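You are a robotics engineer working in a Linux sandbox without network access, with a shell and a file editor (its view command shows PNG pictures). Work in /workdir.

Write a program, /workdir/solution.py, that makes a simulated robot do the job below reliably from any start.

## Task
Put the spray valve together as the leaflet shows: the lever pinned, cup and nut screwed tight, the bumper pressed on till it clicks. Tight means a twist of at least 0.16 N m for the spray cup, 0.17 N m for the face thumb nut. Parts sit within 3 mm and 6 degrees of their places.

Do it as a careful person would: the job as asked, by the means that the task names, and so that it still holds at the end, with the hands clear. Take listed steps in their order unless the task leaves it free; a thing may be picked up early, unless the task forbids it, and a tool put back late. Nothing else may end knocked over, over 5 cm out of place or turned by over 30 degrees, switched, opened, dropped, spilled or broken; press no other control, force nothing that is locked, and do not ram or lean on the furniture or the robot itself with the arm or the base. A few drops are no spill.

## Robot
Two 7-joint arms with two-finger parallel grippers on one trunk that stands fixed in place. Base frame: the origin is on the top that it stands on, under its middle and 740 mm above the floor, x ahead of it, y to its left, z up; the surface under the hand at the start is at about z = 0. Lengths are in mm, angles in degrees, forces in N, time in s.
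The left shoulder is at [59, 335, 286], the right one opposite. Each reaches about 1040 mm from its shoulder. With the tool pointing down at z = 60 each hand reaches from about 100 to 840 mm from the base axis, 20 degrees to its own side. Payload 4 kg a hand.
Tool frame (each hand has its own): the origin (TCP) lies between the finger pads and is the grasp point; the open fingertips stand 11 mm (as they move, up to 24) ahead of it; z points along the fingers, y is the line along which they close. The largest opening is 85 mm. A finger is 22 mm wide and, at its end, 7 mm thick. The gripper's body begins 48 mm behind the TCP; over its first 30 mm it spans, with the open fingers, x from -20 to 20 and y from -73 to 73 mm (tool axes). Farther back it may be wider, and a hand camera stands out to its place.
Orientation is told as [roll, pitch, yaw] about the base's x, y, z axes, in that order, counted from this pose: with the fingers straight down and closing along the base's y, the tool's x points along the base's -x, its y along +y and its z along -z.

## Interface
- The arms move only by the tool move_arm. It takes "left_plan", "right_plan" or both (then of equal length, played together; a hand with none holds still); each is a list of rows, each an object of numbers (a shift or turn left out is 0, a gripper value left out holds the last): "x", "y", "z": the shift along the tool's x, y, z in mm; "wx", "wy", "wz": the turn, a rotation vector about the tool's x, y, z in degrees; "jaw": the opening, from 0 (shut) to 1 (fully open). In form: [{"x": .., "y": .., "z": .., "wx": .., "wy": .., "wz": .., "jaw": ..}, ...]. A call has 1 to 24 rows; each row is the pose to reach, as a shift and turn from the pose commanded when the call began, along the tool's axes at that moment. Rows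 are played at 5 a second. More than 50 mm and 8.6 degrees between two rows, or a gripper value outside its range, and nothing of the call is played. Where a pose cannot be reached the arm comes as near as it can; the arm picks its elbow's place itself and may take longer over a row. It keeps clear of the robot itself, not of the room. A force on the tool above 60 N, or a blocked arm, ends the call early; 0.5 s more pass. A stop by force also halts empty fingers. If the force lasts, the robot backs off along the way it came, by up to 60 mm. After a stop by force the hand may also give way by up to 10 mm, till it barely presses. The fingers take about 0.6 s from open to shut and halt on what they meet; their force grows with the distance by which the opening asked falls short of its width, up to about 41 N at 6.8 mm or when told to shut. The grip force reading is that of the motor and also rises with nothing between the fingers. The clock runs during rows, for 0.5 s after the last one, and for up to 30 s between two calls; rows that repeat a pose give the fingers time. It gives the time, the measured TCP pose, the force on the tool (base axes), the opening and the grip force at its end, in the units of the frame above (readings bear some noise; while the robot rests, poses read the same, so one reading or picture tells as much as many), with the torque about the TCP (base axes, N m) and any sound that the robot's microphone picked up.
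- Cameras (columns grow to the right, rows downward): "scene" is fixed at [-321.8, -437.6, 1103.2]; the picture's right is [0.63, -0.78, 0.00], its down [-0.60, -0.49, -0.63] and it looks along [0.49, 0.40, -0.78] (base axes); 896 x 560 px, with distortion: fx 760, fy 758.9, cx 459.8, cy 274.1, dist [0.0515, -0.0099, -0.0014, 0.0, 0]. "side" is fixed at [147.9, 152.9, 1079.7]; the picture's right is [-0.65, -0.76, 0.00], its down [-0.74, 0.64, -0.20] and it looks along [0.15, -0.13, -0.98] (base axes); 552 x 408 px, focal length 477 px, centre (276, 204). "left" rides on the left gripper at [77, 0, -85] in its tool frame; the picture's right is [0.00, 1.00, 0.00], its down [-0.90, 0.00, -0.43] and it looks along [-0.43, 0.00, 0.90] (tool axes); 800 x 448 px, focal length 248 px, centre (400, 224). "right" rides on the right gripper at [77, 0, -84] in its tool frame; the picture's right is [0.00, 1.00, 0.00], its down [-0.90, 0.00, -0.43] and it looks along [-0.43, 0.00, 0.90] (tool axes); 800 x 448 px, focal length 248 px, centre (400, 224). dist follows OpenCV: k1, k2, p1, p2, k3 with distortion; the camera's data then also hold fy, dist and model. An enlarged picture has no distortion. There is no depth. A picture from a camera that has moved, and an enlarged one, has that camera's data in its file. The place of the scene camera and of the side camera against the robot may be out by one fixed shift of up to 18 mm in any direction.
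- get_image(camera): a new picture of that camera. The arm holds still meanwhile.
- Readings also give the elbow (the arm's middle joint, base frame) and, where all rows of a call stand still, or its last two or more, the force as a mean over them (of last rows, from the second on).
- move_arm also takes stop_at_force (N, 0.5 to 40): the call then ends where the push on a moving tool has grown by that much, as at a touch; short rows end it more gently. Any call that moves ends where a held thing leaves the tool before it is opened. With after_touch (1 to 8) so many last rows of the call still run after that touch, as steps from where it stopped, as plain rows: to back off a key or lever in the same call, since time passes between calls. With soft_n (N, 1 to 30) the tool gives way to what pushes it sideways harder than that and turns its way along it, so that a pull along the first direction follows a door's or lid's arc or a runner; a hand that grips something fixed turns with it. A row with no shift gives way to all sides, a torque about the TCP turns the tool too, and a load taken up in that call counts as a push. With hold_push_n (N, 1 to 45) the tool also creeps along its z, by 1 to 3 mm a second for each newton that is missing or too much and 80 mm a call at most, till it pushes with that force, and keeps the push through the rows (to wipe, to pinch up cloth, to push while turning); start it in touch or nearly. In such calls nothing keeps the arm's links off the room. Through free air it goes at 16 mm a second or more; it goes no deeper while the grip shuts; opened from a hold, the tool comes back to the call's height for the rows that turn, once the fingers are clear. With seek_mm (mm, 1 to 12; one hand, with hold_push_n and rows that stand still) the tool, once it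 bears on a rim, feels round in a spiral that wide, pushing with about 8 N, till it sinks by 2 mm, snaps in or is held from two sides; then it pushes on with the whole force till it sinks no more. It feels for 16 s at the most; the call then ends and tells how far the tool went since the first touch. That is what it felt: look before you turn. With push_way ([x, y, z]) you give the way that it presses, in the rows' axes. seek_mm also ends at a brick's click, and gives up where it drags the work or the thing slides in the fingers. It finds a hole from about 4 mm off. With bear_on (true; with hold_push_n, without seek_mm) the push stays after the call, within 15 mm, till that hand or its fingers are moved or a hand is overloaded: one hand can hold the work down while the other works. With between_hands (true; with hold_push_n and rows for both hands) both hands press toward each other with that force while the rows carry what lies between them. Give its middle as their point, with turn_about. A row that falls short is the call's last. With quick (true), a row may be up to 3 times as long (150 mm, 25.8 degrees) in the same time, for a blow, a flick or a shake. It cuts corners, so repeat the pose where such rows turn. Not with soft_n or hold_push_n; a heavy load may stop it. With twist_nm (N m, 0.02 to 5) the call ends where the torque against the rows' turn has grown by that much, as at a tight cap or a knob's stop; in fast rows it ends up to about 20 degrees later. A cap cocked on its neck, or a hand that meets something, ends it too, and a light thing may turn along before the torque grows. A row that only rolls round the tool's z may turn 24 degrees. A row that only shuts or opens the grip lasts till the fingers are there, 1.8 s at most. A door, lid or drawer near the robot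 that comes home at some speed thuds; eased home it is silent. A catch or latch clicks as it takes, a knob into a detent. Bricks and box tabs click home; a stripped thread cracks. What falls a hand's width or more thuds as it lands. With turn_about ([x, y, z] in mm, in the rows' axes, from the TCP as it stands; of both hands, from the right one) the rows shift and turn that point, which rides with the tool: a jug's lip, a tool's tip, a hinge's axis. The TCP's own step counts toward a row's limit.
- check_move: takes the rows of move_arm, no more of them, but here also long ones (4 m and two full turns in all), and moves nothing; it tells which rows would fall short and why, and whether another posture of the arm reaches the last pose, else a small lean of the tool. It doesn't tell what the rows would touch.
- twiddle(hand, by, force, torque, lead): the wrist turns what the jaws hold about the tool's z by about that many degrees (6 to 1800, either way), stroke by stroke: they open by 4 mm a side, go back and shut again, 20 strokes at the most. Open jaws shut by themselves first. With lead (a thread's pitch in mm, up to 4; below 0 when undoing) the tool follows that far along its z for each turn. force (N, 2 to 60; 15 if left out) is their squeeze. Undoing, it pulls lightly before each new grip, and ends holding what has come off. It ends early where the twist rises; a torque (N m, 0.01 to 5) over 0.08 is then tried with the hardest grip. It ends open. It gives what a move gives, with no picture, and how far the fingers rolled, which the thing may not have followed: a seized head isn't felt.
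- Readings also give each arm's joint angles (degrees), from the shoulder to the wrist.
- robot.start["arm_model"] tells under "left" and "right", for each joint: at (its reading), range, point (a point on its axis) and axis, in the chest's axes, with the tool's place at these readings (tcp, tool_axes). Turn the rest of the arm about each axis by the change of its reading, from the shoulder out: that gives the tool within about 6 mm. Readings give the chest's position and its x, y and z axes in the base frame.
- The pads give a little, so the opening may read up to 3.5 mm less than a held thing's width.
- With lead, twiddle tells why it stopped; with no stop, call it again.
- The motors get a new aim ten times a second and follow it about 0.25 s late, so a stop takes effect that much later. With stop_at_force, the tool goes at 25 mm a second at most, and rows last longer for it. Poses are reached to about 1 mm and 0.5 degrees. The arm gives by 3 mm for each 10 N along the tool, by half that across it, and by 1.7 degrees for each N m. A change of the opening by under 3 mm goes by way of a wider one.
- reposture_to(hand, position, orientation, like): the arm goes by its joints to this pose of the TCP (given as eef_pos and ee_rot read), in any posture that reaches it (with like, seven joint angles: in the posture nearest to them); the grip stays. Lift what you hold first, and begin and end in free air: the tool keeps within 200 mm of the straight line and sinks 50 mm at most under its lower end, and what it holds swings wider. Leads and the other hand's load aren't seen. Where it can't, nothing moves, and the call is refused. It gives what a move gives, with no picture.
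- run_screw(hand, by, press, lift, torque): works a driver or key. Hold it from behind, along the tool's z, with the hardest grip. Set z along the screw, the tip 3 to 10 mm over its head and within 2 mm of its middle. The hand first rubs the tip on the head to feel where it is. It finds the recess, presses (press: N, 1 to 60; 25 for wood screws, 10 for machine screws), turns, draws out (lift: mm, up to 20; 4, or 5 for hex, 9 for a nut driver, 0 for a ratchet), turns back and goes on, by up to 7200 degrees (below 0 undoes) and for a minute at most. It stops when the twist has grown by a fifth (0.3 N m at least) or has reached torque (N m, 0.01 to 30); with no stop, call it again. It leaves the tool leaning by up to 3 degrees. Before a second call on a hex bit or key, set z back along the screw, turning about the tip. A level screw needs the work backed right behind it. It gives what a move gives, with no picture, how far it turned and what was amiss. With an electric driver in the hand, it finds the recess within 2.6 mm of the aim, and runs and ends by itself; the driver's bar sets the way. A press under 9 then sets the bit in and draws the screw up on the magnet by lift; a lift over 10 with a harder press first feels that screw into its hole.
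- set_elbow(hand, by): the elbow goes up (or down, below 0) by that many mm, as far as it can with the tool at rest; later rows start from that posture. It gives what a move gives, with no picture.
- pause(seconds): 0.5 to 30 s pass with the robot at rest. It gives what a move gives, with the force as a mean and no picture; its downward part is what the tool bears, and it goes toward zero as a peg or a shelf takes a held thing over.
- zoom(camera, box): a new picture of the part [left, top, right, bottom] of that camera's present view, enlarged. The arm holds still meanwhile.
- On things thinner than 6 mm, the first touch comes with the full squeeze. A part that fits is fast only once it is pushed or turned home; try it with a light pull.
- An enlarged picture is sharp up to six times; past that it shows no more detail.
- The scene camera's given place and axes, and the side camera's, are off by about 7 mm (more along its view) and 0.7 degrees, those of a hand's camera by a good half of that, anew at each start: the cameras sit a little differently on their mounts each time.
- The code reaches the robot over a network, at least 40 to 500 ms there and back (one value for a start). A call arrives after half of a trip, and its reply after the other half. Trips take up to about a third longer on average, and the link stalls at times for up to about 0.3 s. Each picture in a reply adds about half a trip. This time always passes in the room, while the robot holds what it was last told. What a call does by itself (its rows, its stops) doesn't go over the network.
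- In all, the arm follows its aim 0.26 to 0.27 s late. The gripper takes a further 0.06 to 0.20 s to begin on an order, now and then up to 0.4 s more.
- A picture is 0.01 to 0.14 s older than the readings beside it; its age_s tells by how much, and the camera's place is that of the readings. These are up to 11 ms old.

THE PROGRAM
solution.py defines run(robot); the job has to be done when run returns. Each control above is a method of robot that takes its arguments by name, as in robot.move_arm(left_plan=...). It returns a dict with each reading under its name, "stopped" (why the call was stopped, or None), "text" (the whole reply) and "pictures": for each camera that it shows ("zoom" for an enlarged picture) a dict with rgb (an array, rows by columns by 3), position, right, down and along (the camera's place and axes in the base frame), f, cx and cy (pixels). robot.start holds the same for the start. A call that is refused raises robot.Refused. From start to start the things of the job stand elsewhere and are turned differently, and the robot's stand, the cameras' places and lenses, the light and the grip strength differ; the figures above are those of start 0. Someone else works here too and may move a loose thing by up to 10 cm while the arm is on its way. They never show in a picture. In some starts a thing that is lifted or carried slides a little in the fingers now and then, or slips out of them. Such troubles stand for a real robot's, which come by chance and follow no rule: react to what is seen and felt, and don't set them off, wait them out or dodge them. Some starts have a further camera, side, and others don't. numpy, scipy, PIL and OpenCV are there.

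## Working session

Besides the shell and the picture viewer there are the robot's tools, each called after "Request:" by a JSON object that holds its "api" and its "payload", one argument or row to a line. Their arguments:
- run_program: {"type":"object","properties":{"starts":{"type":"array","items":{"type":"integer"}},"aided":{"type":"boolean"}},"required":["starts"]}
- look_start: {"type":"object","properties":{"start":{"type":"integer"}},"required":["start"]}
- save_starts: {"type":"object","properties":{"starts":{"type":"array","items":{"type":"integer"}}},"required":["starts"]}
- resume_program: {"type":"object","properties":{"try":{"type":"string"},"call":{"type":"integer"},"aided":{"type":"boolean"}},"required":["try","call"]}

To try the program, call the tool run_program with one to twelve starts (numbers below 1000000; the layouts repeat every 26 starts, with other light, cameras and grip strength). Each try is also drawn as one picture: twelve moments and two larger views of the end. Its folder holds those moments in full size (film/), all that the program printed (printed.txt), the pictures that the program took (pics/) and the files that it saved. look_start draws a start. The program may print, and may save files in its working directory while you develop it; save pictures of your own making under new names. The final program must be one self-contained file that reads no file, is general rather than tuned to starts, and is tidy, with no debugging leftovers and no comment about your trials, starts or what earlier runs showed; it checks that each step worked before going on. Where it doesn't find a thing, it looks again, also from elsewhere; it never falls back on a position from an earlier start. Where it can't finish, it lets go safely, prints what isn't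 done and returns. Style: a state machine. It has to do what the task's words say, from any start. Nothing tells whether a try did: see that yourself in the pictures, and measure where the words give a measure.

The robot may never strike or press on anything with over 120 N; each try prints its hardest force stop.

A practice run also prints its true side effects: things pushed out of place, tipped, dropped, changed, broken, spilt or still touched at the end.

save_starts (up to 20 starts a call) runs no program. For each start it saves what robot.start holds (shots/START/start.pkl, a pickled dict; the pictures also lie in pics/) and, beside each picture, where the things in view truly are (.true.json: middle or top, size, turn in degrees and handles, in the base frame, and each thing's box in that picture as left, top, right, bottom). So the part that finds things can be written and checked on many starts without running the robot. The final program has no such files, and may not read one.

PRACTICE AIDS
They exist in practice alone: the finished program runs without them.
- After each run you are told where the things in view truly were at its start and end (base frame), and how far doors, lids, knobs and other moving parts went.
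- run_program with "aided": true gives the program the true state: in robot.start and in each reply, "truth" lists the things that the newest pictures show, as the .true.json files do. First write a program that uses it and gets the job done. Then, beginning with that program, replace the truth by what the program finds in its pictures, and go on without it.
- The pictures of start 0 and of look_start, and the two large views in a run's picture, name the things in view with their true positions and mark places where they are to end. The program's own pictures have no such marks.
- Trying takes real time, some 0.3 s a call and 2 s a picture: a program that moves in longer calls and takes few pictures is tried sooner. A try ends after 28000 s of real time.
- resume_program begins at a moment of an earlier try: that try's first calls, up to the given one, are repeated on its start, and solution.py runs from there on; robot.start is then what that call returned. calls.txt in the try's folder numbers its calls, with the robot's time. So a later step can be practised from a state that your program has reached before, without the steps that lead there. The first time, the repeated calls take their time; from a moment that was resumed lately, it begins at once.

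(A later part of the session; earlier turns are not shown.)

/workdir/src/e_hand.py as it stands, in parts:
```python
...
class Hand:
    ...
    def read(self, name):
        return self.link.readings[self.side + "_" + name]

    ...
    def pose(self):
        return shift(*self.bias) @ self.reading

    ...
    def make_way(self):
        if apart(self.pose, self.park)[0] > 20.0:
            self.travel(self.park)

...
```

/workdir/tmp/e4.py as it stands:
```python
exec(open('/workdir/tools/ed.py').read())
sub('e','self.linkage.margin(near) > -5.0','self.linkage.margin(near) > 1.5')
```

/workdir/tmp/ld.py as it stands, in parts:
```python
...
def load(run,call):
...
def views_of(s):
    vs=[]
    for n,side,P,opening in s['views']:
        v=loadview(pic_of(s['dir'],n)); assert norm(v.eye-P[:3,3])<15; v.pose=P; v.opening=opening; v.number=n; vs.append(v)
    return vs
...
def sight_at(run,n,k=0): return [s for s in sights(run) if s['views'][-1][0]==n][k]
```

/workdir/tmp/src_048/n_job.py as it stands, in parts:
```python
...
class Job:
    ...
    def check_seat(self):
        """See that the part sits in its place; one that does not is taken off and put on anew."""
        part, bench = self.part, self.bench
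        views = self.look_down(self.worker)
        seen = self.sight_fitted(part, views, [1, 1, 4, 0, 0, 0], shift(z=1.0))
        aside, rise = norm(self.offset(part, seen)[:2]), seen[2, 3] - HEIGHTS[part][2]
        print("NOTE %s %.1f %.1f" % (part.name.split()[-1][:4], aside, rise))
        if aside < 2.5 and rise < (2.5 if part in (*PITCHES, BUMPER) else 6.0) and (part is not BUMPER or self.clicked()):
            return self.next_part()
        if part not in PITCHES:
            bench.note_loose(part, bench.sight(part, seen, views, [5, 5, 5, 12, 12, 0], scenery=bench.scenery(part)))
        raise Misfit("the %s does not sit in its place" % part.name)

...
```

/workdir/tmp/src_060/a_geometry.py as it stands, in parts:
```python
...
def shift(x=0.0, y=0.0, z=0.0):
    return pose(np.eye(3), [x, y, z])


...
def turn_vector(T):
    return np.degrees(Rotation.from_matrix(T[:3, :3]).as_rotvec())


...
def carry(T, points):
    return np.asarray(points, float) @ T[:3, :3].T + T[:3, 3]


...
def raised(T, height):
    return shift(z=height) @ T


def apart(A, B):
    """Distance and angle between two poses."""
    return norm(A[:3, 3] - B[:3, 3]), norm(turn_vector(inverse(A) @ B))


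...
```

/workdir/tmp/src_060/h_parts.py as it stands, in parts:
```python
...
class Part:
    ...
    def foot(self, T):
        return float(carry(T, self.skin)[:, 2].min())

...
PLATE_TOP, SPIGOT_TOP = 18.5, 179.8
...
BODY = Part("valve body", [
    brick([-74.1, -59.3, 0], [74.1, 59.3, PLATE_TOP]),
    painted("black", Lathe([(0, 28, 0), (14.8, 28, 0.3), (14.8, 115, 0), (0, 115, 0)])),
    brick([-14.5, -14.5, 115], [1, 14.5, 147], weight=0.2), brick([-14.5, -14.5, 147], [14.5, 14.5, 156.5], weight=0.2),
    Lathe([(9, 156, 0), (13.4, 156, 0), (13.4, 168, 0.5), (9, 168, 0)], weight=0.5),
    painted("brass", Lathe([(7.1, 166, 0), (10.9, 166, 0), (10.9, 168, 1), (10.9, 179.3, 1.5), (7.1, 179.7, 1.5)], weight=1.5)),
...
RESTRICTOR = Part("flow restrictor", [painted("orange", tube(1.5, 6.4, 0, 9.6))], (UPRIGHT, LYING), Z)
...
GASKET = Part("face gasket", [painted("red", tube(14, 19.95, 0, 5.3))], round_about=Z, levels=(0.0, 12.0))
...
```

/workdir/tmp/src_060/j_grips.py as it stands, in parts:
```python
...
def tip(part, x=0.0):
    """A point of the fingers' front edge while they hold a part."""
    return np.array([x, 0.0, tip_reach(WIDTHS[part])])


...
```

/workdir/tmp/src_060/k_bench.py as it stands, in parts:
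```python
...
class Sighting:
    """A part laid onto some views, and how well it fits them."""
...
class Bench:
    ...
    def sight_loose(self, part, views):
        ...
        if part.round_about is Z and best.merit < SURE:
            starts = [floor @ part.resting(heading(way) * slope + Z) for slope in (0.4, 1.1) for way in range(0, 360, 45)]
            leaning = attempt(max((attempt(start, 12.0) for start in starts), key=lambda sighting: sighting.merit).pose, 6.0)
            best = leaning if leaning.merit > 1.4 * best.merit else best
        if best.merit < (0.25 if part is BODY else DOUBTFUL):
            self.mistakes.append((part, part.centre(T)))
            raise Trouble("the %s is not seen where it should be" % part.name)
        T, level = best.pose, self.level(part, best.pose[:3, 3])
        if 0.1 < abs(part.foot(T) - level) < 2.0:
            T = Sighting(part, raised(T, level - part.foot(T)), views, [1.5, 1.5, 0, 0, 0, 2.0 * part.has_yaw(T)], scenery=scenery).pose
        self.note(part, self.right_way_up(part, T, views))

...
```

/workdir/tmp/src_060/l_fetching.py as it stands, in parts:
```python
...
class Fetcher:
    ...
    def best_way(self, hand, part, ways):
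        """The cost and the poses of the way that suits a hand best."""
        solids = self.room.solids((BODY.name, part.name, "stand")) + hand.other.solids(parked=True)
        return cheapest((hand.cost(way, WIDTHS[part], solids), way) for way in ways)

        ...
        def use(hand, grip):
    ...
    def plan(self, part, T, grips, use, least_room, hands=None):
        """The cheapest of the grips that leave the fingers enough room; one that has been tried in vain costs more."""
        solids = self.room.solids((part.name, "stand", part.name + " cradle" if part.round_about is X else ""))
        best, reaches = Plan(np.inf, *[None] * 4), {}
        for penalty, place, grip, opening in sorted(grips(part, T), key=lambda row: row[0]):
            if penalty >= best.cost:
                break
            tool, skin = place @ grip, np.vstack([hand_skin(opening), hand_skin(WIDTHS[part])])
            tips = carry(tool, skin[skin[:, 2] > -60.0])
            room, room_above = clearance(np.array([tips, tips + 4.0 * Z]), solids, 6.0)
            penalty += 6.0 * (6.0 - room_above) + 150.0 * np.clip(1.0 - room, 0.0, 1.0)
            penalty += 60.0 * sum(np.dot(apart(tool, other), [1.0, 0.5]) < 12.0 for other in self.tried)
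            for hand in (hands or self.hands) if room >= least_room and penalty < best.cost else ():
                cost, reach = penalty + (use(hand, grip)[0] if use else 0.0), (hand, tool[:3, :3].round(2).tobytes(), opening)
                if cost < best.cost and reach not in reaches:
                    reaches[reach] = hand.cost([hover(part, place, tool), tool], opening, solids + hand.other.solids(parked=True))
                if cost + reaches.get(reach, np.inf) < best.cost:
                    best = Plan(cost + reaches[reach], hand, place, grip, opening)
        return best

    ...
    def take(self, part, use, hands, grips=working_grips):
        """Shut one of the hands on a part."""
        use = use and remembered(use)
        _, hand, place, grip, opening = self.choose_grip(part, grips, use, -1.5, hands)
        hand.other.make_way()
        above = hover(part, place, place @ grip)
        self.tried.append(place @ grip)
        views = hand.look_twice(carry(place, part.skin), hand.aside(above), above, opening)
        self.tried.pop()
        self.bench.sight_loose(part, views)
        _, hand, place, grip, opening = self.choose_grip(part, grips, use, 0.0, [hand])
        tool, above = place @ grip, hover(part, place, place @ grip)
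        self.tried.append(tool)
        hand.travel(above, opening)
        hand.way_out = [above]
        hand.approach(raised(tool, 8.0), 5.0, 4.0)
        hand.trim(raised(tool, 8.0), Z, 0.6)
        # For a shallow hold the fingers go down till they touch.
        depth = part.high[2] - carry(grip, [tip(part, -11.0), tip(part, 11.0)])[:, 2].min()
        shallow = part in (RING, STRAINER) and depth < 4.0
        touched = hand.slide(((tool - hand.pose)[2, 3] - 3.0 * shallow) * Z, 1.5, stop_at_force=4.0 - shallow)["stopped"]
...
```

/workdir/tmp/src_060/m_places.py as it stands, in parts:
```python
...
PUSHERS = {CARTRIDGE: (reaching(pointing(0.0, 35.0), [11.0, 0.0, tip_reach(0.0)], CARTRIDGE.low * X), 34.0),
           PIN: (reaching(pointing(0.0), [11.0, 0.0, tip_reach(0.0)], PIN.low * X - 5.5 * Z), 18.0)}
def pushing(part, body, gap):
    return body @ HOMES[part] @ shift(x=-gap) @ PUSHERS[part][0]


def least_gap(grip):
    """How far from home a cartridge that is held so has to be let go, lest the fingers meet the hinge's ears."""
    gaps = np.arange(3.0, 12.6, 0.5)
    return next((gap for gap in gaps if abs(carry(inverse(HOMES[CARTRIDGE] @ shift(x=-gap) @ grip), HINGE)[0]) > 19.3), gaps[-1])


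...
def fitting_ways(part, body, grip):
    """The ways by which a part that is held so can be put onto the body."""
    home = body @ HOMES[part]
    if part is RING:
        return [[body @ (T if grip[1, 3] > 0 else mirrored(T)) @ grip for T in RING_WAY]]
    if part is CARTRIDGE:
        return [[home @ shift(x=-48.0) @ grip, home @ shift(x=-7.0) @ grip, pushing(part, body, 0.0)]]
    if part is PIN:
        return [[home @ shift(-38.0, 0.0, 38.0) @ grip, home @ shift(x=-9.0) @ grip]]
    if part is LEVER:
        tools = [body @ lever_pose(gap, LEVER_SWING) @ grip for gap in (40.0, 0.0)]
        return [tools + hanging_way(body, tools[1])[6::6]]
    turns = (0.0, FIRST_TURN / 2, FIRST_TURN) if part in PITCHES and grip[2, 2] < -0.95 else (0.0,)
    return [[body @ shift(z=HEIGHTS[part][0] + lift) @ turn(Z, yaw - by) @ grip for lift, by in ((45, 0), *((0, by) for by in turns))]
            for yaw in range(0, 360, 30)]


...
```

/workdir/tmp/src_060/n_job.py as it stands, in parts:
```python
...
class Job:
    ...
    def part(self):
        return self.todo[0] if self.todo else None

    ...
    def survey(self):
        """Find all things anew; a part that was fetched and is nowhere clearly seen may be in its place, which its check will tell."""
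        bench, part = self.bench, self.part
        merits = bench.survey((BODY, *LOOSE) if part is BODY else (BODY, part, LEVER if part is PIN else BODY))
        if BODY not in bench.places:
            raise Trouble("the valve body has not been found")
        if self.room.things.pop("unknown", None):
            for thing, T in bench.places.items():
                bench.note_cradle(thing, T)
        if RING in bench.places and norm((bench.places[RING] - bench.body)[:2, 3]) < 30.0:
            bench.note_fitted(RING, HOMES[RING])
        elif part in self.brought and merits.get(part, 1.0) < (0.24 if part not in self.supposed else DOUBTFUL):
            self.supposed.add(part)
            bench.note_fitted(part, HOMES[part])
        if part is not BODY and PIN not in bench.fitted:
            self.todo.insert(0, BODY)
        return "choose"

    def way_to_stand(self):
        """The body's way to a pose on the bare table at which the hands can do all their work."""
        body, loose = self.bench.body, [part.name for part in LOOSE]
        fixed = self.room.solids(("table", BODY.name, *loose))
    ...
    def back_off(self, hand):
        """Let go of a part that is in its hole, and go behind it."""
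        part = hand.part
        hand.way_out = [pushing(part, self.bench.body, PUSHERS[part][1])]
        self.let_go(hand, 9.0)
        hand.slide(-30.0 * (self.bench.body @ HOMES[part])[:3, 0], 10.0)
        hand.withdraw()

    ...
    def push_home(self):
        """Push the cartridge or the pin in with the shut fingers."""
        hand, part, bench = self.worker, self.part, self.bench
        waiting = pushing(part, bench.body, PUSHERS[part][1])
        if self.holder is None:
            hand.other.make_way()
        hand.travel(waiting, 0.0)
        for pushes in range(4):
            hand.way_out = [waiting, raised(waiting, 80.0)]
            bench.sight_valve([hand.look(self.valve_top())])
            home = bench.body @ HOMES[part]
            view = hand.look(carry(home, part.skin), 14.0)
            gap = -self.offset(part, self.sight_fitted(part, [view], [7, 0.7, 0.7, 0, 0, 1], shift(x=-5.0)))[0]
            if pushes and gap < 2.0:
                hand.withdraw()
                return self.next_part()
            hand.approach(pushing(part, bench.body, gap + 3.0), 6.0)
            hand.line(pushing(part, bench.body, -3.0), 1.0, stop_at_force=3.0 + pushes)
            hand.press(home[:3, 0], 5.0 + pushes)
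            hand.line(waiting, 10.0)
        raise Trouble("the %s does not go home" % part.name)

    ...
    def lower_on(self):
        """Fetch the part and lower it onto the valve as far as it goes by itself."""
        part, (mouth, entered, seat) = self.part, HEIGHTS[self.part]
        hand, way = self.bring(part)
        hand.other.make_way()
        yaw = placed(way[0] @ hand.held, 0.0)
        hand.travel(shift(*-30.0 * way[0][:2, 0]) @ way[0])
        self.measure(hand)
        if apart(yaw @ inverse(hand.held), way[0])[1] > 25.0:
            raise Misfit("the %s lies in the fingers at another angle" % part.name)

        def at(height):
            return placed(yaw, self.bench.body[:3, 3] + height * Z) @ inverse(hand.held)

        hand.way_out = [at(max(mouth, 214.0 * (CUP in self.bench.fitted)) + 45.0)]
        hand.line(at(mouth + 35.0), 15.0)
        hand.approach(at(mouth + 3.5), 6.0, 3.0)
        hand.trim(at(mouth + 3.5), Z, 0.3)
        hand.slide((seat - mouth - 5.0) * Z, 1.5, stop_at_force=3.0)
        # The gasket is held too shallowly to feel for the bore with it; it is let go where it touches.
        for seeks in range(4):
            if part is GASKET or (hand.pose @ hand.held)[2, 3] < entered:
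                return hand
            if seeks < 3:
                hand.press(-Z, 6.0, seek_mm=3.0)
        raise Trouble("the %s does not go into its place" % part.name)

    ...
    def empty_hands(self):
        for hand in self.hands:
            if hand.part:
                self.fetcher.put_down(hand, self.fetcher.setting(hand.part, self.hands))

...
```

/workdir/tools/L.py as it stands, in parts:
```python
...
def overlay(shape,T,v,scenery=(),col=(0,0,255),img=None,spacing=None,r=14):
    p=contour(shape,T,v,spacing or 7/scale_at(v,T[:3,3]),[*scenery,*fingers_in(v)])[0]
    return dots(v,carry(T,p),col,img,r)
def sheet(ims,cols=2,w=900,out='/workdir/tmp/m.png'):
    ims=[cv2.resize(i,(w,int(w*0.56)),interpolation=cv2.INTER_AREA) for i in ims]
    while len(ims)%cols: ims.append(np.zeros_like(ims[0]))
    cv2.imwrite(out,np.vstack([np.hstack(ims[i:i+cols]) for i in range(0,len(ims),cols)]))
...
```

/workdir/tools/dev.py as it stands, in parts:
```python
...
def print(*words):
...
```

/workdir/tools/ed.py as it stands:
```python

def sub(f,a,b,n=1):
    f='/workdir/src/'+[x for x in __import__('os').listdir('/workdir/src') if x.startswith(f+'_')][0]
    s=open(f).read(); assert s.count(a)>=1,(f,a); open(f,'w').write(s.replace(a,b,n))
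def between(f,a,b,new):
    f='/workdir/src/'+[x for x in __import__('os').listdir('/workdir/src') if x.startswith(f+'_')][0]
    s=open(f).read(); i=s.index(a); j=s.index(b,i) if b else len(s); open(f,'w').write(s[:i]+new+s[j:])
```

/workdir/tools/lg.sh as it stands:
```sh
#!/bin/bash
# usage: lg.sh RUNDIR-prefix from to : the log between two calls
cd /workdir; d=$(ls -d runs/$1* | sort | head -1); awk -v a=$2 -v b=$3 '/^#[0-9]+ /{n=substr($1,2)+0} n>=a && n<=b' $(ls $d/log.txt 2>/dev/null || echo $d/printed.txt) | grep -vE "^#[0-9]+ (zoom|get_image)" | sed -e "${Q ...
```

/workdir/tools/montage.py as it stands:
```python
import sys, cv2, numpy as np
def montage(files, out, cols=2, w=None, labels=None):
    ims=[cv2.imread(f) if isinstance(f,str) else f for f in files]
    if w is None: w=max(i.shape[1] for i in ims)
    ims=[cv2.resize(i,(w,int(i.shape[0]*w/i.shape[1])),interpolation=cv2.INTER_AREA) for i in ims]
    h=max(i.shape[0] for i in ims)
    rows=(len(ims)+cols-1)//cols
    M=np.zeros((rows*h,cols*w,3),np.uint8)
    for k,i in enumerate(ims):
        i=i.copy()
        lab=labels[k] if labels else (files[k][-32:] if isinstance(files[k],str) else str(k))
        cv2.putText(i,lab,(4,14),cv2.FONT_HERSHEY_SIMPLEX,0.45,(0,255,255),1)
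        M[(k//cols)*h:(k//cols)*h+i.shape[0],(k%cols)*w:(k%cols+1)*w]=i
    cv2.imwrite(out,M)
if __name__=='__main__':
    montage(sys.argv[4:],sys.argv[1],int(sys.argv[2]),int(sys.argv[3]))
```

```bash
cd /workdir; W=170 tools/lg.sh 060_start54 315 407 | cut -c1-150; grep -n "FIND mesh\|FIND flow" runs/060_start54/log.txt | head -20; W=170 tools/lg.sh 060_start25 125 156
```

```text
#315 rp r  p=[360.1,-490.4,375.9] r=[0,0,-180] F=[-0.1,-0.7,0.5] w=24.0 t=593
STATE survey mesh strainer call=315 t=593 real=1557 
#316 rp l  p=[300.0,229.9,469.5] r=[0,0,0] F=[-0.1,-0.7,0.1] w=13.7 t=600
#322 rp r  p=[300.5,-230.7,470.0] r=[0,0,0] F=[0.4,-0.1,-0.3] w=24.0 t=608
  FIND mesh strainer 0.16 [258,104,25] truth None
#334 rp r  p=[360.5,-491.0,376.1] r=[0,0,180] F=[0.8,0.3,-0.2] w=24.0 t=623
#335 rp l  p=[400.0,119.6,429.7] r=[0,0,180] F=[-0.3,-0.1,0.2] w=13.7 t=632
#341 rp l  p=[359.6,490.4,375.6] r=[0,0,180] F=[-0.1,0.9,-0.2] w=13.7 t=638
#342 rp r  p=[400.5,-120.6,430.9] r=[0,0,-180] F=[-0.6,-0.5,0.1] w=24.0 t=642
STATE drop_in mesh strainer call=349 t=642 real=1644 
  PLAN mesh strainer left cost=222 cam=-170 open=29 tcp=[-17.3,286.0,28.0]
#350 rp r  p=[360.3,-490.3,376.3] r=[0,0,-180] F=[0.4,-0.8,-0.2] w=24.0 t=655
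#351 rp l  p=[209.6,409.7,459.9] r=[0,0,179] F=[0,-0.3,-0.3] w=13.7 t=659
#352 rp l  p=[-48.0,198.4,459.4] r=[0,0,76] F=[-0.1,-0.3,-1.3] w=13.7 t=666
#353 reposture_to REFUSED [-28,222,97] [0,-45,10] [124,46,-44,128,31,71,-26] it found no way there; nothing moved
#353 rp l  p=[-65.4,153.2,261.5] r=[-21,-25,56] F=[-0.5,0,0.3] w=13.7 t=669
#354 reposture_to REFUSED [-28,222,97] [0,-45,10] [124,46,-44,128,31,71,-26] it found no way there; nothing moved
#354 rp l  p=[-50.3,176.6,164.0] r=[-17,-38,36] F=[-0.6,0.3,-0.1] w=13.7 t=671
#355 reposture_to REFUSED [-28,222,97] [0,-45,10] [124,46,-44,128,31,71,-26] it found no way there; nothing moved
#355 rp l  p=[-28.1,222.1,97.6] r=[0,-45,10] F=[-0.2,0.2,-0.5] w=13.7 t=672
#356 mv l1  p=[-28.8,222.2,97.0] r=[0,-45,10] F=[0.4,0,-0.4] w=28.9 t=674
#358 rp l  p=[-17.0,286.5,62.9] r=[0,-45,10] F=[0.3,-0.4,0.3] w=28.9 t=675
  SEE strainer [357, 359] sp=[6,6,4,0,0,0] sup=0.64 merit=0.53 moved=[2.9,-1.1,0.2]/[0,0,0]
  SEE strainer [357, 359] sp=[6,6,4,10,10,0] sup=0.64 merit=0.53 moved=[0,0,0]/[-0.1,0,0]
  SEE strainer [357, 359] sp=[6,6,4,10,10,0] sup=0.65 merit=0.54 moved=[2.9,-1.1,0.2]/[-0.1,0,0]
  SEE strainer [357, 359] sp=[2,2,0,0,0,0] sup=0.63 merit=0.52 moved=[0.2,0.1,0]/[0,0,0]
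  PLAN mesh strainer left cost=191 cam=-130 open=29 tcp=[-11.0,279.5,28.0]
#360 rp l  p=[-28.8,222.6,96.9] r=[0,-45,10] F=[0,0.7,-0.4] w=28.9 t=680
#361 rp l  p=[-11.0,279.8,62.6] r=[0,-45,50] F=[-0.8,0,0.6] w=28.9 t=682
#362 mv l6 sf4.0 p=[-10.9,279.6,36.3] r=[0,-45,50] F=[-0.2,-0.2,-0.5] w=28.9 t=684
#363 mv l6 sf4.0 p=[-10.9,279.7,28.3] r=[0,-45,50] F=[0,0.2,-0.1] w=28.9 t=686
  SEE strainer [364] sp=[2,2,0,0,0,0] sup=0.54 merit=0.49 moved=[-0.2,0.2,0]/[0,0,0]
#365 mv l1  p=[-10.9,279.7,28.3] r=[0,-45,50] F=[0.1,-0.4,0.1] w=12.9 t=687
#366 mv l2 sf8.0 p=[-11.9,279.4,61.8] r=[0,-45,50] F=[0.7,-0.5,-0.4] w=12.9 t=690
#367 rp l  p=[-79.0,231.4,460.9] r=[0,0,39] F=[-0.2,0.2,-0.2] w=12.9 t=696
#368 rp l  p=[197.5,230.9,460.0] r=[0,0,103] F=[-0.7,-0.5,-1.0] w=12.9 t=702
#369 rp l  p=[405.1,82.3,62.5] r=[0,-45,60] F=[-0.1,0,-0.1] w=12.9 t=706
#370 mv l7 sf2.5 p=[405.2,81.9,36.0] r=[0,-45,60] F=[-0.2,-0.3,1.0] w=12.9 t=708
#371 mv l8 sf2.5 p=[405.6,81.9,28.0] r=[0,-45,60] F=[0.6,0.4,-0.2] w=12.9 t=710 STOP: row 8 force
#372 mv l2  p=[405.6,81.9,27.9] r=[0,-45,60] F=[0.2,-0.2,0.2] w=27.7 t=711
#373 mv l1 sf8.0 p=[399.4,73.2,39.4] r=[0,-45,60] F=[-0.3,-0.3,0.2] w=27.7 t=712
#374 mv l2 sf8.0 p=[404.1,83.0,64.4] r=[0,-45,60] F=[-1.2,-0.8,0.5] w=27.7 t=714
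  PLAN mesh strainer right cost=16 cam=20 open=29 tcp=[410.3,89.8,31.8]
#375 rp l  p=[359.8,490.4,376.2] r=[0,0,-180] F=[0.7,0.9,1.1] w=27.7 t=718
#376 rp r  p=[349.8,66.8,105.0] r=[0,0,-160] F=[0.4,0.5,-0.3] w=24.0 t=722
#377 mv r1  p=[349.9,66.7,105.1] r=[0,0,-160] F=[-0.1,0.1,0.8] w=28.8 t=723
#379 rp r  p=[410.8,88.7,69.3] r=[0,0,-160] F=[-0.1,0.4,-0.8] w=28.8 t=724
  SEE strainer [378, 380] sp=[6,6,4,0,0,0] sup=0.77 merit=0.57 moved=[-1.6,0.5,-0.3]/[0,0,0]
  SEE strainer [378, 380] sp=[6,6,4,10,10,0] sup=0.79 merit=0.60 moved=[-0.1,0,0]/[-0.8,-0.9,0]
  SEE strainer [378, 380] sp=[6,6,4,10,10,0] sup=0.79 merit=0.60 moved=[-1.7,0.5,-0.3]/[-0.8,-0.9,0]
  SEE strainer [378, 380] sp=[2,2,0,0,0,0] sup=0.75 merit=0.56 moved=[0,0,0]/[0,0,0]
  PLAN mesh strainer right cost=8 cam=20 open=29 tcp=[408.7,90.3,31.8]
#381 mv r7 sf4.0 p=[409.9,88.9,39.8] r=[0,0,-160] F=[0.2,0.4,0] w=28.8 t=728
#382 mv r6 sf4.0 p=[408.8,89.0,31.3] r=[0,0,-160] F=[-0.4,-0.3,0.7] w=28.8 t=730
  SEE strainer [383] sp=[2,2,0,0,0,0] sup=0.74 merit=0.63 moved=[0.3,0,0]/[0,0,0]
#384 mv r1  p=[409.4,89.8,32.4] r=[0,0,-160] F=[-0.3,0.3,-0.6] w=28.8 t=732
#385 mv r1  p=[409.2,89.8,32.3] r=[0,0,-160] F=[0.3,-0.3,-0.3] w=28.8 t=732
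#386 mv r1  p=[410.3,89.9,31.1] r=[0,0,-160] F=[0.7,0.3,0.1] w=28.8 t=733
#387 mv r1  p=[410.2,89.8,30.9] r=[0,0,-160] F=[-0.5,0.2,0.8] w=13.1 t=734
#388 mv r2 sf8.0 p=[409.1,91.0,69.5] r=[0,0,-160] F=[-0.2,0.5,-0.4] w=13.1 t=737
#389 rp r  p=[409.3,90.6,179.9] r=[0,0,-160] F=[0.3,-0.1,0.1] w=13.1 t=739
#390 rp r  p=[195.8,152.7,255.4] r=[0,0,150] F=[0.1,0.1,0.8] w=13.1 t=743
#391 rp l  p=[261.5,309.6,277.6] r=[-22,0,-20] F=[-0.4,0.5,-0.4] w=27.7 t=761
  SEE body [392, 393] sp=[4,4,2,0,0,3] sup=0.65 merit=0.58 moved=[-0.6,1.0,0.6]/[0,0,0.1]
  SEE strainer [394, 395] sp=[1,1,1,1,2,1] sup=0.61 merit=0.42 moved=[0.3,-0.1,0.2]/[0.3,0.8,0]
  SEE strainer [394, 395] sp=[5,1,5,2,6,2] sup=0.67 merit=0.43 moved=[0.9,-0.5,1.3]/[0.6,4.1,0]
#396 rp l  p=[360.5,490.2,375.9] r=[0,0,180] F=[-0.6,0.8,-0.1] w=27.7 t=771
#397 mv r2  p=[220.3,138.4,246.5] r=[0,1,150] F=[0,0.2,0.2] w=13.1 t=772
#398 mv r6 sf3.0 p=[220.3,138.0,214.3] r=[0,1,150] F=[0.1,-0.3,0.2] w=13.1 t=774
#399 mv r1  p=[220.9,138.9,214.1] r=[0,1,150] F=[-0.1,0,0.1] w=13.1 t=774
#400 mv r1  p=[220.7,138.9,214.2] r=[0,1,150] F=[0.2,-0.3,0.6] w=13.1 t=775
#401 mv r20 sf3.0 p=[220.6,139.6,204.2] r=[0,1,150] F=[-1.0,-0.1,0.1] w=13.1 t=778 STOP: row 10 force
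#402 mv r2  p=[220.6,139.6,204.2] r=[0,1,150] F=[0.1,-0.4,0] w=22.4 t=780
#403 mv r3 sf8.0 p=[220.5,138.4,257.2] r=[0,1,149] F=[-0.1,-0.2,-0.6] w=22.4 t=782
STATE check_seat mesh strainer call=403 t=782 real=1846 
#404 rp r  p=[221.1,204.3,279.9] r=[0,0,149] F=[0.7,0.6,-0.9] w=22.4 t=784
#406 rp r  p=[220.6,138.9,245.4] r=[0,0,149] F=[0.5,0.3,0.2] w=22.4 t=786
  SEE body [405, 407] sp=[4,4,2,0,0,3] sup=0.70 merit=0.64 moved=[-0.8,0,-1.1]/[0,0,-0.2]
  SEE strainer [405, 407] sp=[1,1,4,0,0,0] sup=0.46 merit=0.21 moved=[-0.3,-0.5,-1.3]/[0,0,0]
NOTE stra 0.6 -1.3
STATE drop_in flow restrictor call=407 t=786 real=1852 
  PLAN flow restrictor right cost=5 cam=-60 open=29 tcp=[362.2,255.6,32.8]
21:  FIND mesh strainer 0.07 [204,313,11] truth None
39:  FIND mesh strainer 0.10 [208,300,11] truth None
393:  FIND mesh strainer 0.15 [258,99,25] truth None
434:  FIND mesh strainer 0.16 [258,104,25] truth None
#125 rp r  p=[493.1,78.4,145.5] r=[0,28,0] F=[0.1,0.2,0.7] w=20.8 t=263
#126 rp l  p=[164.7,196.4,460.1] r=[0,0,136] F=[0.5,0.1,-0.2] w=12.2 t=268
#127 rp l  p=[317.4,1.5,175.2] r=[-22,0,120] F=[0.4,-0.5,-0.2] w=12.2 t=272
  SEE body [128, 129] sp=[4,4,2,0,0,3] sup=0.58 merit=0.55 moved=[-0.5,-0.3,0]/[0,0,-0.1]
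  SEE cartridge [130, 131] sp=[1,1,1,1,2,1] sup=0.49 merit=0.45 moved=[-0.2,0,0.1]/[-0.1,-0.2,-0.1]
  SEE cartridge [130, 131] sp=[5,1,5,2,6,2] sup=0.49 merit=0.46 moved=[-0.2,0,0.1]/[-0.8,-0.2,-0.1]
#132 rp l  p=[164.6,196.5,460.2] r=[0,0,136] F=[0,-1.1,0.8] w=12.2 t=279
#133 rp l  p=[360.1,489.7,376.0] r=[0,0,180] F=[0.9,0.2,0.2] w=12.2 t=283
#134 mv r4 sf3.0 p=[470.2,79.0,145.1] r=[0,28,0] F=[-1.0,0.1,-1.6] w=20.8 t=285
#135 mv r1  p=[470.3,78.9,145.8] r=[0,28,0] F=[0.5,-0.4,0.5] w=20.8 t=286
#136 mv r1  p=[469.6,77.8,145.9] r=[0,28,0] F=[0.4,-0.1,-0.5] w=20.8 t=287
#137 mv r1  p=[468.9,79.0,146.2] r=[0,28,0] F=[0.1,0,-0.2] w=20.8 t=289
#138 mv r20 sf3.0 p=[450.0,78.1,146.7] r=[0,28,0] F=[0.4,0.8,-0.7] w=20.8 t=294
#139 mv r2  p=[450.0,78.1,146.7] r=[0,28,0] F=[-0.6,0,0.1] w=30.7 t=295
#140 mv r3  p=[480.2,77.3,146.3] r=[0,28,0] F=[-0.5,-0.2,0.3] w=30.7 t=297
#141 mv r1 sf8.0 p=[487.8,77.4,144.4] r=[0,32,0] F=[-0.1,-0.1,0] w=30.7 t=298
    TEXT: right hand out of reach, approached as far as the arm can: row 1 (row 1: joint 6 at its end (1 is at the shoulder); short by 5.0 mm and 2.0 degrees)
STATE push_home valve cartridge call=141 t=298 real=567 
In push_home: the right hand finds no way to its goal
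STATE recover valve cartridge call=141 t=298 real=567 
#142 rp r  p=[359.2,-489.6,376.0] r=[0,0,-180] F=[0.2,0.6,1.3] w=30.7 t=304
STATE survey valve cartridge call=142 t=304 real=575 
#143 rp l  p=[300.1,229.8,469.7] r=[0,0,0] F=[-0.6,0.1,0.3] w=12.2 t=311
#149 rp r  p=[298.8,-229.8,470.1] r=[0,0,0] F=[-0.2,-0.9,-0.7] w=30.7 t=321
  FIND mesh strainer 0.30 [308,193,7] truth None
STATE stand_body valve body call=154 t=321 real=615 
STATE push_home valve cartridge call=154 t=321 real=618 
#155 rp l  p=[360.4,490.1,375.8] r=[0,0,180] F=[-0.4,0.1,-0.3] w=12.2 t=339
In push_home: the right hand finds no way to its goal
STATE recover valve cartridge call=155 t=339 real=628 
#156 rp r  p=[359.4,-489.8,376.0] r=[0,0,-180] F=[-0.5,0.2,0.2] w=30.7 t=346
STATE survey valve cartridge call=156 t=346 real=636 
```

```bash
cd /workdir; for r in runs/060_*; do echo == $r; grep -h "NOTE ring\|NOTE held\|^In " $r/log.txt | cut -c1-100 | uniq -c | head -24; done; echo; for r in runs/060_*; do echo == $r; grep -h "sp=\[6,6,4,0,[06],"  $r/log.txt | sed -E 's/.*SEE (\w+) .*moved=\[[^,]*,[^,]*,([^]]*)\].*/\1:\2/' | tr '\n' ' '; echo; done
```

```text
== runs/060_start21
      1 NOTE held [ 0.08 -0.7  -0.  ]
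      1 NOTE held [ 0.9   0.11 -0.  ]
      1 NOTE held [-0.8  -0.06 -0.  ]
      1 NOTE ring [ 0.74  1.39 -0.  ] [ 1.39  1.4  -0.  ]
      1 NOTE ring [ 1.67  1.29 -0.  ] [ 0.94  1.31 -0.  ]
== runs/060_start22
      1 NOTE held [ 0.73 -0.23 -0.  ]
      1 NOTE held [-2.25  0.21 -0.  ]
      1 NOTE held [-0.38 -1.08 -0.  ]
      1 NOTE ring [ 2.4   1.55 -0.  ] [ 2.99  1.56 -0.  ]
      1 NOTE held [-2.34  0.03 -0.  ]
      1 NOTE held [-0.04  0.13 -0.  ]
      1 In centre_ring: the ring lay 3.1 mm off
      1 NOTE ring [-1.77  1.98 -0.  ] [-1.26  1.85 -0.  ]
      1 NOTE held [-4.58  2.57 -0.  ]
      1 NOTE held [ 0.35  0.18 -0.  ]
      1 In centre_ring: the ring lay 2.4 mm off
      1 NOTE ring [-0.86  1.87 -0.  ] [-0.85  1.88 -0.  ]
      1 NOTE held [-1.64  2.67 -0.  ]
      1 NOTE held [ 0.34 -0.1  -0.  ]
      1 In centre_ring: the ring lay 2.1 mm off
      1 NOTE ring [-0.6   0.11 -0.  ] [-0.61  0.08 -0.  ]
      1 NOTE ring [-0.85  0.13 -0.  ] [-0.25  0.22 -0.  ]
== runs/060_start23
      1 NOTE held [ 0.17  1.77 -0.  ]
      1 NOTE held [ 0.31 -0.14 -0.  ]
      1 NOTE ring [ 0.57  0.6  -0.  ] [ 1.38  0.7  -0.  ]
      1 NOTE ring [ 1.49 -0.6  -0.  ] [ 0.8   0.59 -0.  ]
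== runs/060_start24
      1 NOTE held [ 0.76 -0.87 -0.  ]
      1 NOTE held [-0.26 -0.62 -0.  ]
      1 NOTE ring [ 0.16  1.56 -0.  ] [ 0.61  1.56 -0.  ]
      1 NOTE ring [ 0.1   1.54 -0.  ] [ 0.67  1.57 -0.  ]
== runs/060_start25
      1 NOTE held [-1.91  1.34 -0.  ]
      1 NOTE held [ 1.62  0.82 -0.  ]
      1 NOTE held [-0.37  0.14 -0.  ]
      1 NOTE ring [ 0.69  0.4  -0.  ] [ 1.6   0.48 -0.  ]
      8 In push_home: the right hand finds no way to its goal
== runs/060_start46
      1 NOTE held [ 1.31  0.21 -0.  ]
      1 NOTE held [-0.67 -1.04 -0.  ]
      1 NOTE held [-0.04  0.54 -0.  ]
      1 NOTE ring [ 0.02  0.61 -0.  ] [ 0.43 -0.7  -0.  ]
      8 In drop_in: the flow restrictor does not go into its place
== runs/060_start54
      1 NOTE held [ 0.69  0.27 -0.  ]
      1 NOTE held [ 0.81 -0.66 -0.  ]
      1 NOTE held [-0.8   0.17 -0.  ]
      1 NOTE ring [ 0.65 -0.04 -0.  ] [ 0.84  0.07 -0.  ]
      2 In drop_in: the right hand finds no way to its goal
      1 NOTE ring [ 1.19  0.06 -0.  ] [ 0.68  0.06 -0.  ]
== runs/060_start61
      1 NOTE held [-0.51  0.16 -0.  ]
      1 NOTE ring [-0.09  0.18 -0.  ] [ 0.3   1.61 -0.  ]
      1 NOTE ring [-0.11  1.61 -0.  ] [ 0.3   1.61 -0.  ]

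== runs/060_start21
ring:0.1 cartridge:0.6 lever:-0.2 pin:-0.1 strainer:-0.5 restrictor:0.1 cup:-1.4 gasket:-0.7 face:-0.7 nut:-0.3 bumper:-0.2 
== runs/060_start22
ring:0.3 ring:-0.2 ring:-0.2 ring:-0.6 cartridge:-0.5 lever:-0.1 pin:0.1 strainer:-0.3 restrictor:-0.4 cup:-0.3 gasket:-0.0 face:-0.7 nut:-1.0 bumper:-0.2 
== runs/060_start23
ring:0.2 cartridge:-0.0 lever:0.6 pin:0.5 strainer:-0.9 restrictor:-0.8 cup:-0.4 gasket:-0.4 face:-0.6 nut:-0.7 bumper:-0.5 
== runs/060_start24
ring:0.2 cartridge:-0.5 lever:0.6 pin:0.1 strainer:-0.5 restrictor:-0.5 cup:0.7 gasket:0.1 face:-0.9 nut:0.5 bumper:0.3 
== runs/060_start25
ring:0.0 cartridge:-0.4 
== runs/060_start46
ring:0.2 cartridge:0.4 lever:0.8 pin:-0.2 strainer:0.3 strainer:0.1 restrictor:-2.6 
== runs/060_start54
ring:0.1 cartridge:-0.6 cartridge:-0.6 lever:0.3 lever:0.2 pin:0.3 strainer:0.2 strainer:-0.3 restrictor:-0.1 cup:-0.2 gasket:0.1 face:-1.2 nut:-1.1 bumper:-0.6 
== runs/060_start61
ring:0.1 cartridge:-1.0 lever:0.6 pin:-0.2 strainer:-0.2 restrictor:-1.9 cup:-1.6 gasket:0.2 face:-1.0 nut:-0.0 bumper:-0.3 
```

```bash
cd /workdir/tmp; cat > t1.py <<'EOF'
exec(open('ld.py').read())
import inspect
print(inspect.getsource(overlay)); print(inspect.getsource(sheet))
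s=sight_at('060_start46',257)
print({k:v for k,v in s.items() if k not in('views','scenery')})
EOF
python t1.py
```

```text
def overlay(shape,T,v,scenery=(),col=(0,0,255),img=None,spacing=None,r=14):
    p=contour(shape,T,v,spacing or 7/scale_at(v,T[:3,3]),[*scenery,*fingers_in(v)])[0]
    return dots(v,carry(T,p),col,img,r)

def sheet(ims,cols=2,w=900,out='/workdir/tmp/m.png'):
    ims=[cv2.resize(i,(w,int(w*0.56)),interpolation=cv2.INTER_AREA) for i in ims]
    while len(ims)%cols: ims.append(np.zeros_like(ims[0]))
    cv2.imwrite(out,np.vstack([np.hstack(ims[i:i+cols]) for i in range(0,len(ims),cols)]))

{'part': 'flow restrictor', 'start': array([[  1. ,  -0. ,  -0. , 316.1],
       [  0. ,   1. ,  -0. , 261.6],
       [  0. ,   0. ,   1. ,   4. ],
       [  0. ,   0. ,   0. ,   1. ]]), 'pose': array([[  1. ,   0. ,  -0. , 315.9],
       [ -0. ,   1. ,  -0. , 261.1],
       [  0. ,   0. ,   1. ,   1.4],
       [  0. ,   0. ,   0. ,   1. ]]), 'spans': [6, 6, 4, 0.0, 0.0, np.float64(0.0)], 'frame': array([[  1. ,   0. ,   0. , 316.1],
       [  0. ,   1. ,   0. , 261.6],
       [  0. ,   0. ,   1. ,   8.8],
       [  0. ,   0. ,   0. ,   1. ]]), 'merit': 0.6688530445742926, 'truth': None, 'dir': '/workdir/runs/060_start46'}
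```

```bash
cd /workdir/tmp; cat > t1.py <<'EOF'
exec(open('ld.py').read())
s=sight_at('060_start46',257)
vs=views_of(s)
T=s['pose']
S2=Sighting(RESTRICTOR, raised(T,4-T[2,3]), vs,[1.5,1.5,0,0,0,0])
print(S2.pose[:3,3],S2.merit)
sheet([overlay(RESTRICTOR.shape,P,v) for P in (T,S2.pose) for v in vs],w=700)
for r in ('21','22','23','24','25','46','54','61'):
    j=load('060_start'+r,2) if os.path.exists(glob.glob('/workdir/runs/060_start'+r)[0]+'/state_2.pkl') else None
    if j:
        for h in j.hands: print(r,h.side,h.correction[:3,3],turn_vector(h.correction).round(2))
EOF
python t1.py; head -12 ../runs/060_start46/log.txt | cut -c1-200
```

```text
[316.  260.6   4. ] 0.4771750886523536
21 left [1.4 4.8 3.6] [ 0.2 -0.2  0. ]
21 right [1.3 1.4 5.2] [0.  0.1 0.4]
22 left [-0.2 -4.5  3.2] [ 0.3 -0.1 -0. ]
22 right [ 2.4  1.4 -3.9] [-0.4  0.2 -0. ]
23 left [-2.1  3.1  6.6] [ 0.3 -0.1  0.1]
23 right [-4.  -0.8 -3.6] [0.4 0.1 0.2]
24 left [ 1.1 -1.2 -5.4] [ 0.4 -0.1 -0.2]
24 right [ 0.2 -3.  -4.5] [0.3 0.1 0.1]
25 left [ 1.1  3.7 -1.8] [ 0.5  0.  -0. ]
25 right [-0.4  0.3 -0.3] [-0.6  0.  -0.1]
46 left [ 0.2 -0.5 -3.6] [ 0.4 -0.2 -0.5]
46 right [-1.5 -0.7 -2.2] [ 0.2 -0.2  0.2]
54 left [0.5 1.3 0.7] [ 0.3 -0.   0.2]
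54 right [-1.9  2.2 -0.3] [-0.4 -0.3  0.1]
61 left [ 7.8  1.2 -2.9] [-0.  -0.   0.2]
61 right [ 4.4 -0.6 -4.4] [-0.2  0.1  0.1]
STATE calibrate valve body call=0 t=0 real=0 
#1 zoom left
#2 zoom right
STATE survey valve body call=2 t=0 real=4 
#3 rp l  p=[299.8,230.1,469.6] r=[0,0,0] F=[-0.5,0.3,0.0] w=85.4 q=[19,-6,-3,82,-0,104,158] t=5 (5s)
#4 get_image left
#5 zoom left
#6 zoom left
#7 zoom left
#8 zoom left
#9 rp r  p=[300.3,-231.1,469.9] r=[0,-0,0] F=[0.3,0.1,1.1] w=85.4 q=[18,-6,-3,82,-0,104,159] t=10 (5s)
#10 get_image right
```

View /workdir/tmp/m.png

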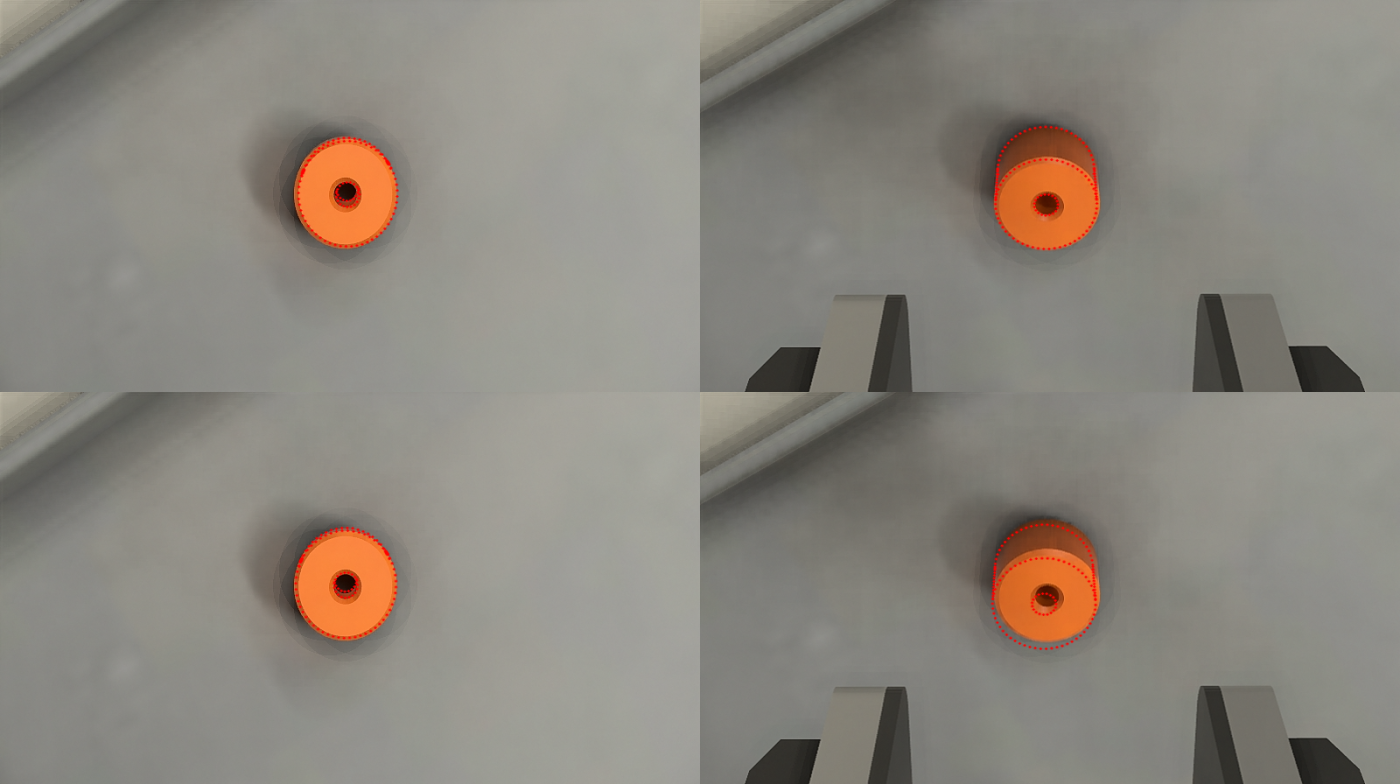

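```bash
cd /workdir; cat > tmp/e1.py <<'EOF'
exec(open('/workdir/tools/ed.py').read())
sub('k','if 0.1 < abs(part.foot(T) - level) < 2.0:','if 0.1 < abs(part.foot(T) - level) < 3.7:')
sub('m','''        return [[home @ shift(x=-48.0) @ grip, home @ shift(x=-7.0) @ grip, pushing(part, body, 0.0)]]''',
 '''        return [[home @ shift(x=-48.0) @ grip, home @ shift(x=-7.0) @ grip, *pushing_way(part, body)]]''')
sub('m','''home @ shift(x=-9.0) @ grip]]''','''home @ shift(x=-9.0) @ grip, *pushing_way(part, body)]]''')
sub('m','''def least_gap(grip):''','''def pushing_way(part, body):
    return [pushing(part, body, gap) for gap in (PUSHERS[part][1], 0.0)]


def least_gap(grip):''')
sub('n','''        hand.way_out = [pushing(part, self.bench.body, PUSHERS[part][1])]''','''        hand.way_out = pushing_way(part, self.bench.body)[:1]''')
sub('n','''        hand, part, bench = self.worker, self.part, self.bench
        waiting = pushing(part, bench.body, PUSHERS[part][1])
        if self.holder is None:
            hand.other.make_way()
''','''        part, bench = self.part, self.bench
        way = pushing_way(part, bench.body)
        if self.holder is None:
            self.worker = min((self.worker, self.worker.other), key=lambda hand: self.fetcher.best_way(hand, part, [way])[1] is None)
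            self.worker.other.make_way()
        hand, waiting = self.worker, way[0]
''')
sub('n','''            if part is GASKET or (hand.pose @ hand.held)[2, 3] < entered:''',
'''            if part is GASKET or (hand.pose @ hand.held)[2, 3] < entered or carry(hand.pose, tip(part))[2] < SPIGOT_TOP + 1.0:''')
sub('n','''            self.todo.insert(0, BODY)
        return "choose"
''','''            self.todo.insert(0, BODY)
        # The hold itself may be at fault, so after every second trouble the part is taken up afresh.
        if self.troubles[part] % 2 == 0:
            self.empty_hands()
        return "choose"
''')
sub('l','''< 12.0 for other in self.tried)''','''< 12.0 for _, other in self.tried)''')
sub('l','''                cost, reach = penalty + (use(hand, grip)[0] if use else 0.0), (hand, tool[:3, :3].round(2).tobytes(), opening)
''','''                cost, reach = penalty + (use(hand, grip)[0] if use else 0.0), (hand, tool[:3, :3].round(2).tobytes(), opening)
                cost += 50.0 * sum(user is hand and apart(tool, other)[0] < 40.0 for user, other in self.tried)
''')
sub('l','self.tried.append(place @ grip)','self.tried.append((hand, place @ grip))')
sub('l','self.tried.append(tool)','self.tried.append((hand, tool))')
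sub('l','"""The cheapest of the grips that leave the fingers enough room; one that has been tried in vain costs more."""','"""The cheapest of the grips that leave the fingers enough room; a grip or a hand that has been tried in vain costs more."""')
EOF
python tmp/e1.py; grep -n "tried" tools/dev.py tools/L.py; cat tools/dev.py | head -150
```

```text
# ---- development aids (not part of the final program)
import time as _time, pickle as _pickle, os as _os, json as _json
np.set_printoptions(suppress=True, precision=2, linewidth=220)
TRUTH, _count, _job = {}, [0], [None]
_plain_call = Link.call
_say = print


def print(*words):
    line = " ".join(map(str, words))
    with open("log.txt", "a") as f:
        f.write(line + "\n")
    if line.startswith(("Not done", "The spray")):
        _say(line[:60])
        import resource
        print("MEM %d MB" % (resource.getrusage(0).ru_maxrss // 1024))


_ALL = {p.name: p for p in (LEAFLET, TRAY, BODY, HEAD, FOOT, *LOOSE)}


def _note_truth(reply):
    for t in reply.get("truth") or []:
        TRUTH[t["name"].split()[-1]] = dict(t, at=_count[0])


def _f(v, d=1):
    return "[" + ",".join("%.*f" % (d, x) for x in v) + "]"


def _logged_call(self, name, **arguments):
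    t0 = _time.time()
    _count[0] += 1
    try:
        reply = _plain_call(self, name, **arguments)
    except self.robot.Refused as e:
        print("#%d %s REFUSED %s %s" % (_count[0], name, " ".join(_f(arguments[k], 0) for k in ("position", "orientation", "like") if k in arguments), str(e)[:200]))
        _count[0] -= 1
        raise
    _note_truth(reply)
    side = arguments.get("hand") or arguments.get("camera") or ("left" if "left_plan" in arguments else "right")
    opts = " ".join("%s=%s" % (k[:9], _f(v) if isinstance(v, list) else v) for k, v in arguments.items() if not k.endswith("_plan") and k not in ("hand", "camera", "like", "box", "position", "orientation"))
    if name == "check_move":
        print("#%d check %s" % (_count[0], reply["text"][:400].replace("\n", " | ")))
    elif name in ("get_image", "zoom"):
        print("#%d %s %s" % (_count[0], name, side))
    else:
        r = self.readings
        n = len(arguments.get(side + "_plan", []))
        print("#%d %s %s%s %s p=%s r=%s F=%s w=%.1f q=%s t=%.0f (%.0fs)%s" % (
            _count[0], name.replace("move_arm", "mv").replace("reposture_to", "rp"), side[0], n or "", opts, _f(r[side + "_eef_pos"]), _f(r[side + "_ee_rot"], 0), _f(r[side + "_contact_force"]),
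            r[side + "_gripper_width"], _f(r[side + "_joint angles"], 0), r["time_s"], _time.time() - t0,
            " STOP: %s" % reply["stopped"].split("; the commanded")[0][:150] if reply["stopped"] else ""))
        known = ("time_s", "left_", "right_", "chest", "left joints", "right joints", "truth", "stops so far", "stopped")
        extra = [l for l in reply["text"].split("\n") if l.strip() and not l.startswith(known)]
        if extra: print("    TEXT:", " | ".join(extra)[:400])
    return reply


Link.call = _logged_call
_plain_sighting = Sighting.__init__
_plain_zoom = Hand.zoom


def _zoom(self, box):
    view = _plain_zoom(self, box)
    view.number, view.side = _count[0], self.side
    return view


Hand.zoom = _zoom


def _sighting(self, part, T, views, spans, frame=None, scenery=(), *more, **named):
    t0 = _time.process_time()
    _plain_sighting(self, part, T, views, spans, frame, scenery, *more, **named)
    key = "body" if part in (HEAD, FOOT) else part.name.split()[-1]
    t = TRUTH.get(key)
    note = ""
    if t and t["at"] >= views[0].number:
        c = self.pose[:3, 3] + 90 * Z if key == "body" else part.centre(self.pose)
        note = " err=%s tilt=%s" % (_f(c - t["centre"]), t["tilt"])
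        if key == "body": note += " dyaw=%.1f" % wrap(bearing(self.pose[:3, 0]) - t["yaw"])
    d = inverse(T) @ self.pose
    print("  SEE %s %s sp=%s sup=%.2f merit=%.2f moved=%s/%s%s (%.1fs)" % (key, [v.number for v in views], _f(spans, 0), self.support, self.merit, _f(part.centre(self.pose) - part.centre(T)), _f(turn_vector(d)), note, _time.process_time() - t0))
    with open("sights.pkl", "ab") as f:
        _pickle.dump(dict(part=part.name, start=T, pose=self.pose, spans=spans, frame=frame, merit=self.merit, truth=t,
                          views=[(v.number, v.side, v.pose, v.opening) for v in views],
                          scenery=[(next((p.name for p in _ALL.values() if p.shape is s), "finger"), U) for s, U in scenery]), f)


Sighting.__init__ = _sighting
_plain_find = Bench.find_part


def _find_part(self, survey, part, known, *more):
    merit, T = _plain_find(self, survey, part, known, *more)
    t = TRUTH.get(part.name.split()[-1])
    if merit < 0.35 or t and T is not None and norm(part.centre(T)[:2] - t["centre"][:2]) > 4:
        print("  FIND %s %.2f %s truth %s" % (part.name, merit, None if T is None else _f(part.centre(T), 0), t and (t["centre"], t["tilt"])))
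    return merit, T


Bench.find_part = _find_part
_plain_plan = Fetcher.choose_grip


def _plan(self, part, *a):
    t0 = _time.process_time()
    p = _plain_plan(self, part, *a)
    print("  PLAN %s %s cost=%.0f cam=%.0f open=%.0f tcp=%s (%.1fs)" % (part.name, p.hand.side, p.cost, bearing((p.place @ p.grip)[:3, 0]), p.opening, _f((p.place @ p.grip)[:3, 3]), _time.process_time() - t0))
    return p


Fetcher.choose_grip = _plan
_plain_enter = Job.enter


def _enter(self, state):
    if state != "choose":
        b = self.bench
        name = lambda p: p and p.name
        _pickle.dump(dict(state=state, part=name(self.part), todo=[p.name for p in self.todo], cradles={p.name: v for p, v in b.cradles.items()}, fallen=[name(p) for p in b.fallen], sounds=self.link.sounds, brought=[p.name for p in self.brought], worker=self.worker.side, holder=self.holder and self.holder.side,
                          hands=[(h.correction, h.bias, h.aim, name(h.part), h.held, h.width, h.way_out) for h in self.hands],
                          fixtures=[(p.name, T) for p, T in b.fixtures], places={p.name: T for p, T in b.places.items()},
                          fitted={p.name: T for p, T in b.fitted.items()}, things=self.room.things,
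                          start=_START[0], count=_count[0]), open("state_%d.pkl" % _count[0], "wb"))
        line = ""
        if "body" in TRUTH and b.fitted:
            t = TRUTH["body"]
            B = shift(*t["centre"][:2]) @ turn(Z, t["yaw"])
            line = " ".join("%s%s/%d" % (k[:4], _f(carry(inverse(B), TRUTH[k]["centre"]), 0), TRUTH[k]["tilt"]) for k in [p.name.split()[-1] for p in b.fitted][-2:] if k in TRUTH)
        print("STATE %s %s call=%d t=%.0f real=%.0f %s" % (state, name(self.part), _count[0], self.link.readings["time_s"], _time.time() - _T0[0], line))
    if _STOP[0] and _STOP[0](self, state):
        return "end"
    return _plain_enter(self, state)


Job.enter = _enter
_START, _T0, _STOP = [None], [0.0], [None]


def run(robot):
    _T0[0] = _time.time()
    conf = _json.load(open("/workdir/tmp/conf.json"))
    if conf.get("stop"):
        _STOP[0] = eval("lambda job, state: " + conf["stop"])
    if "arm_model" in robot.start and robot.start["time_s"] < 1.0:
```

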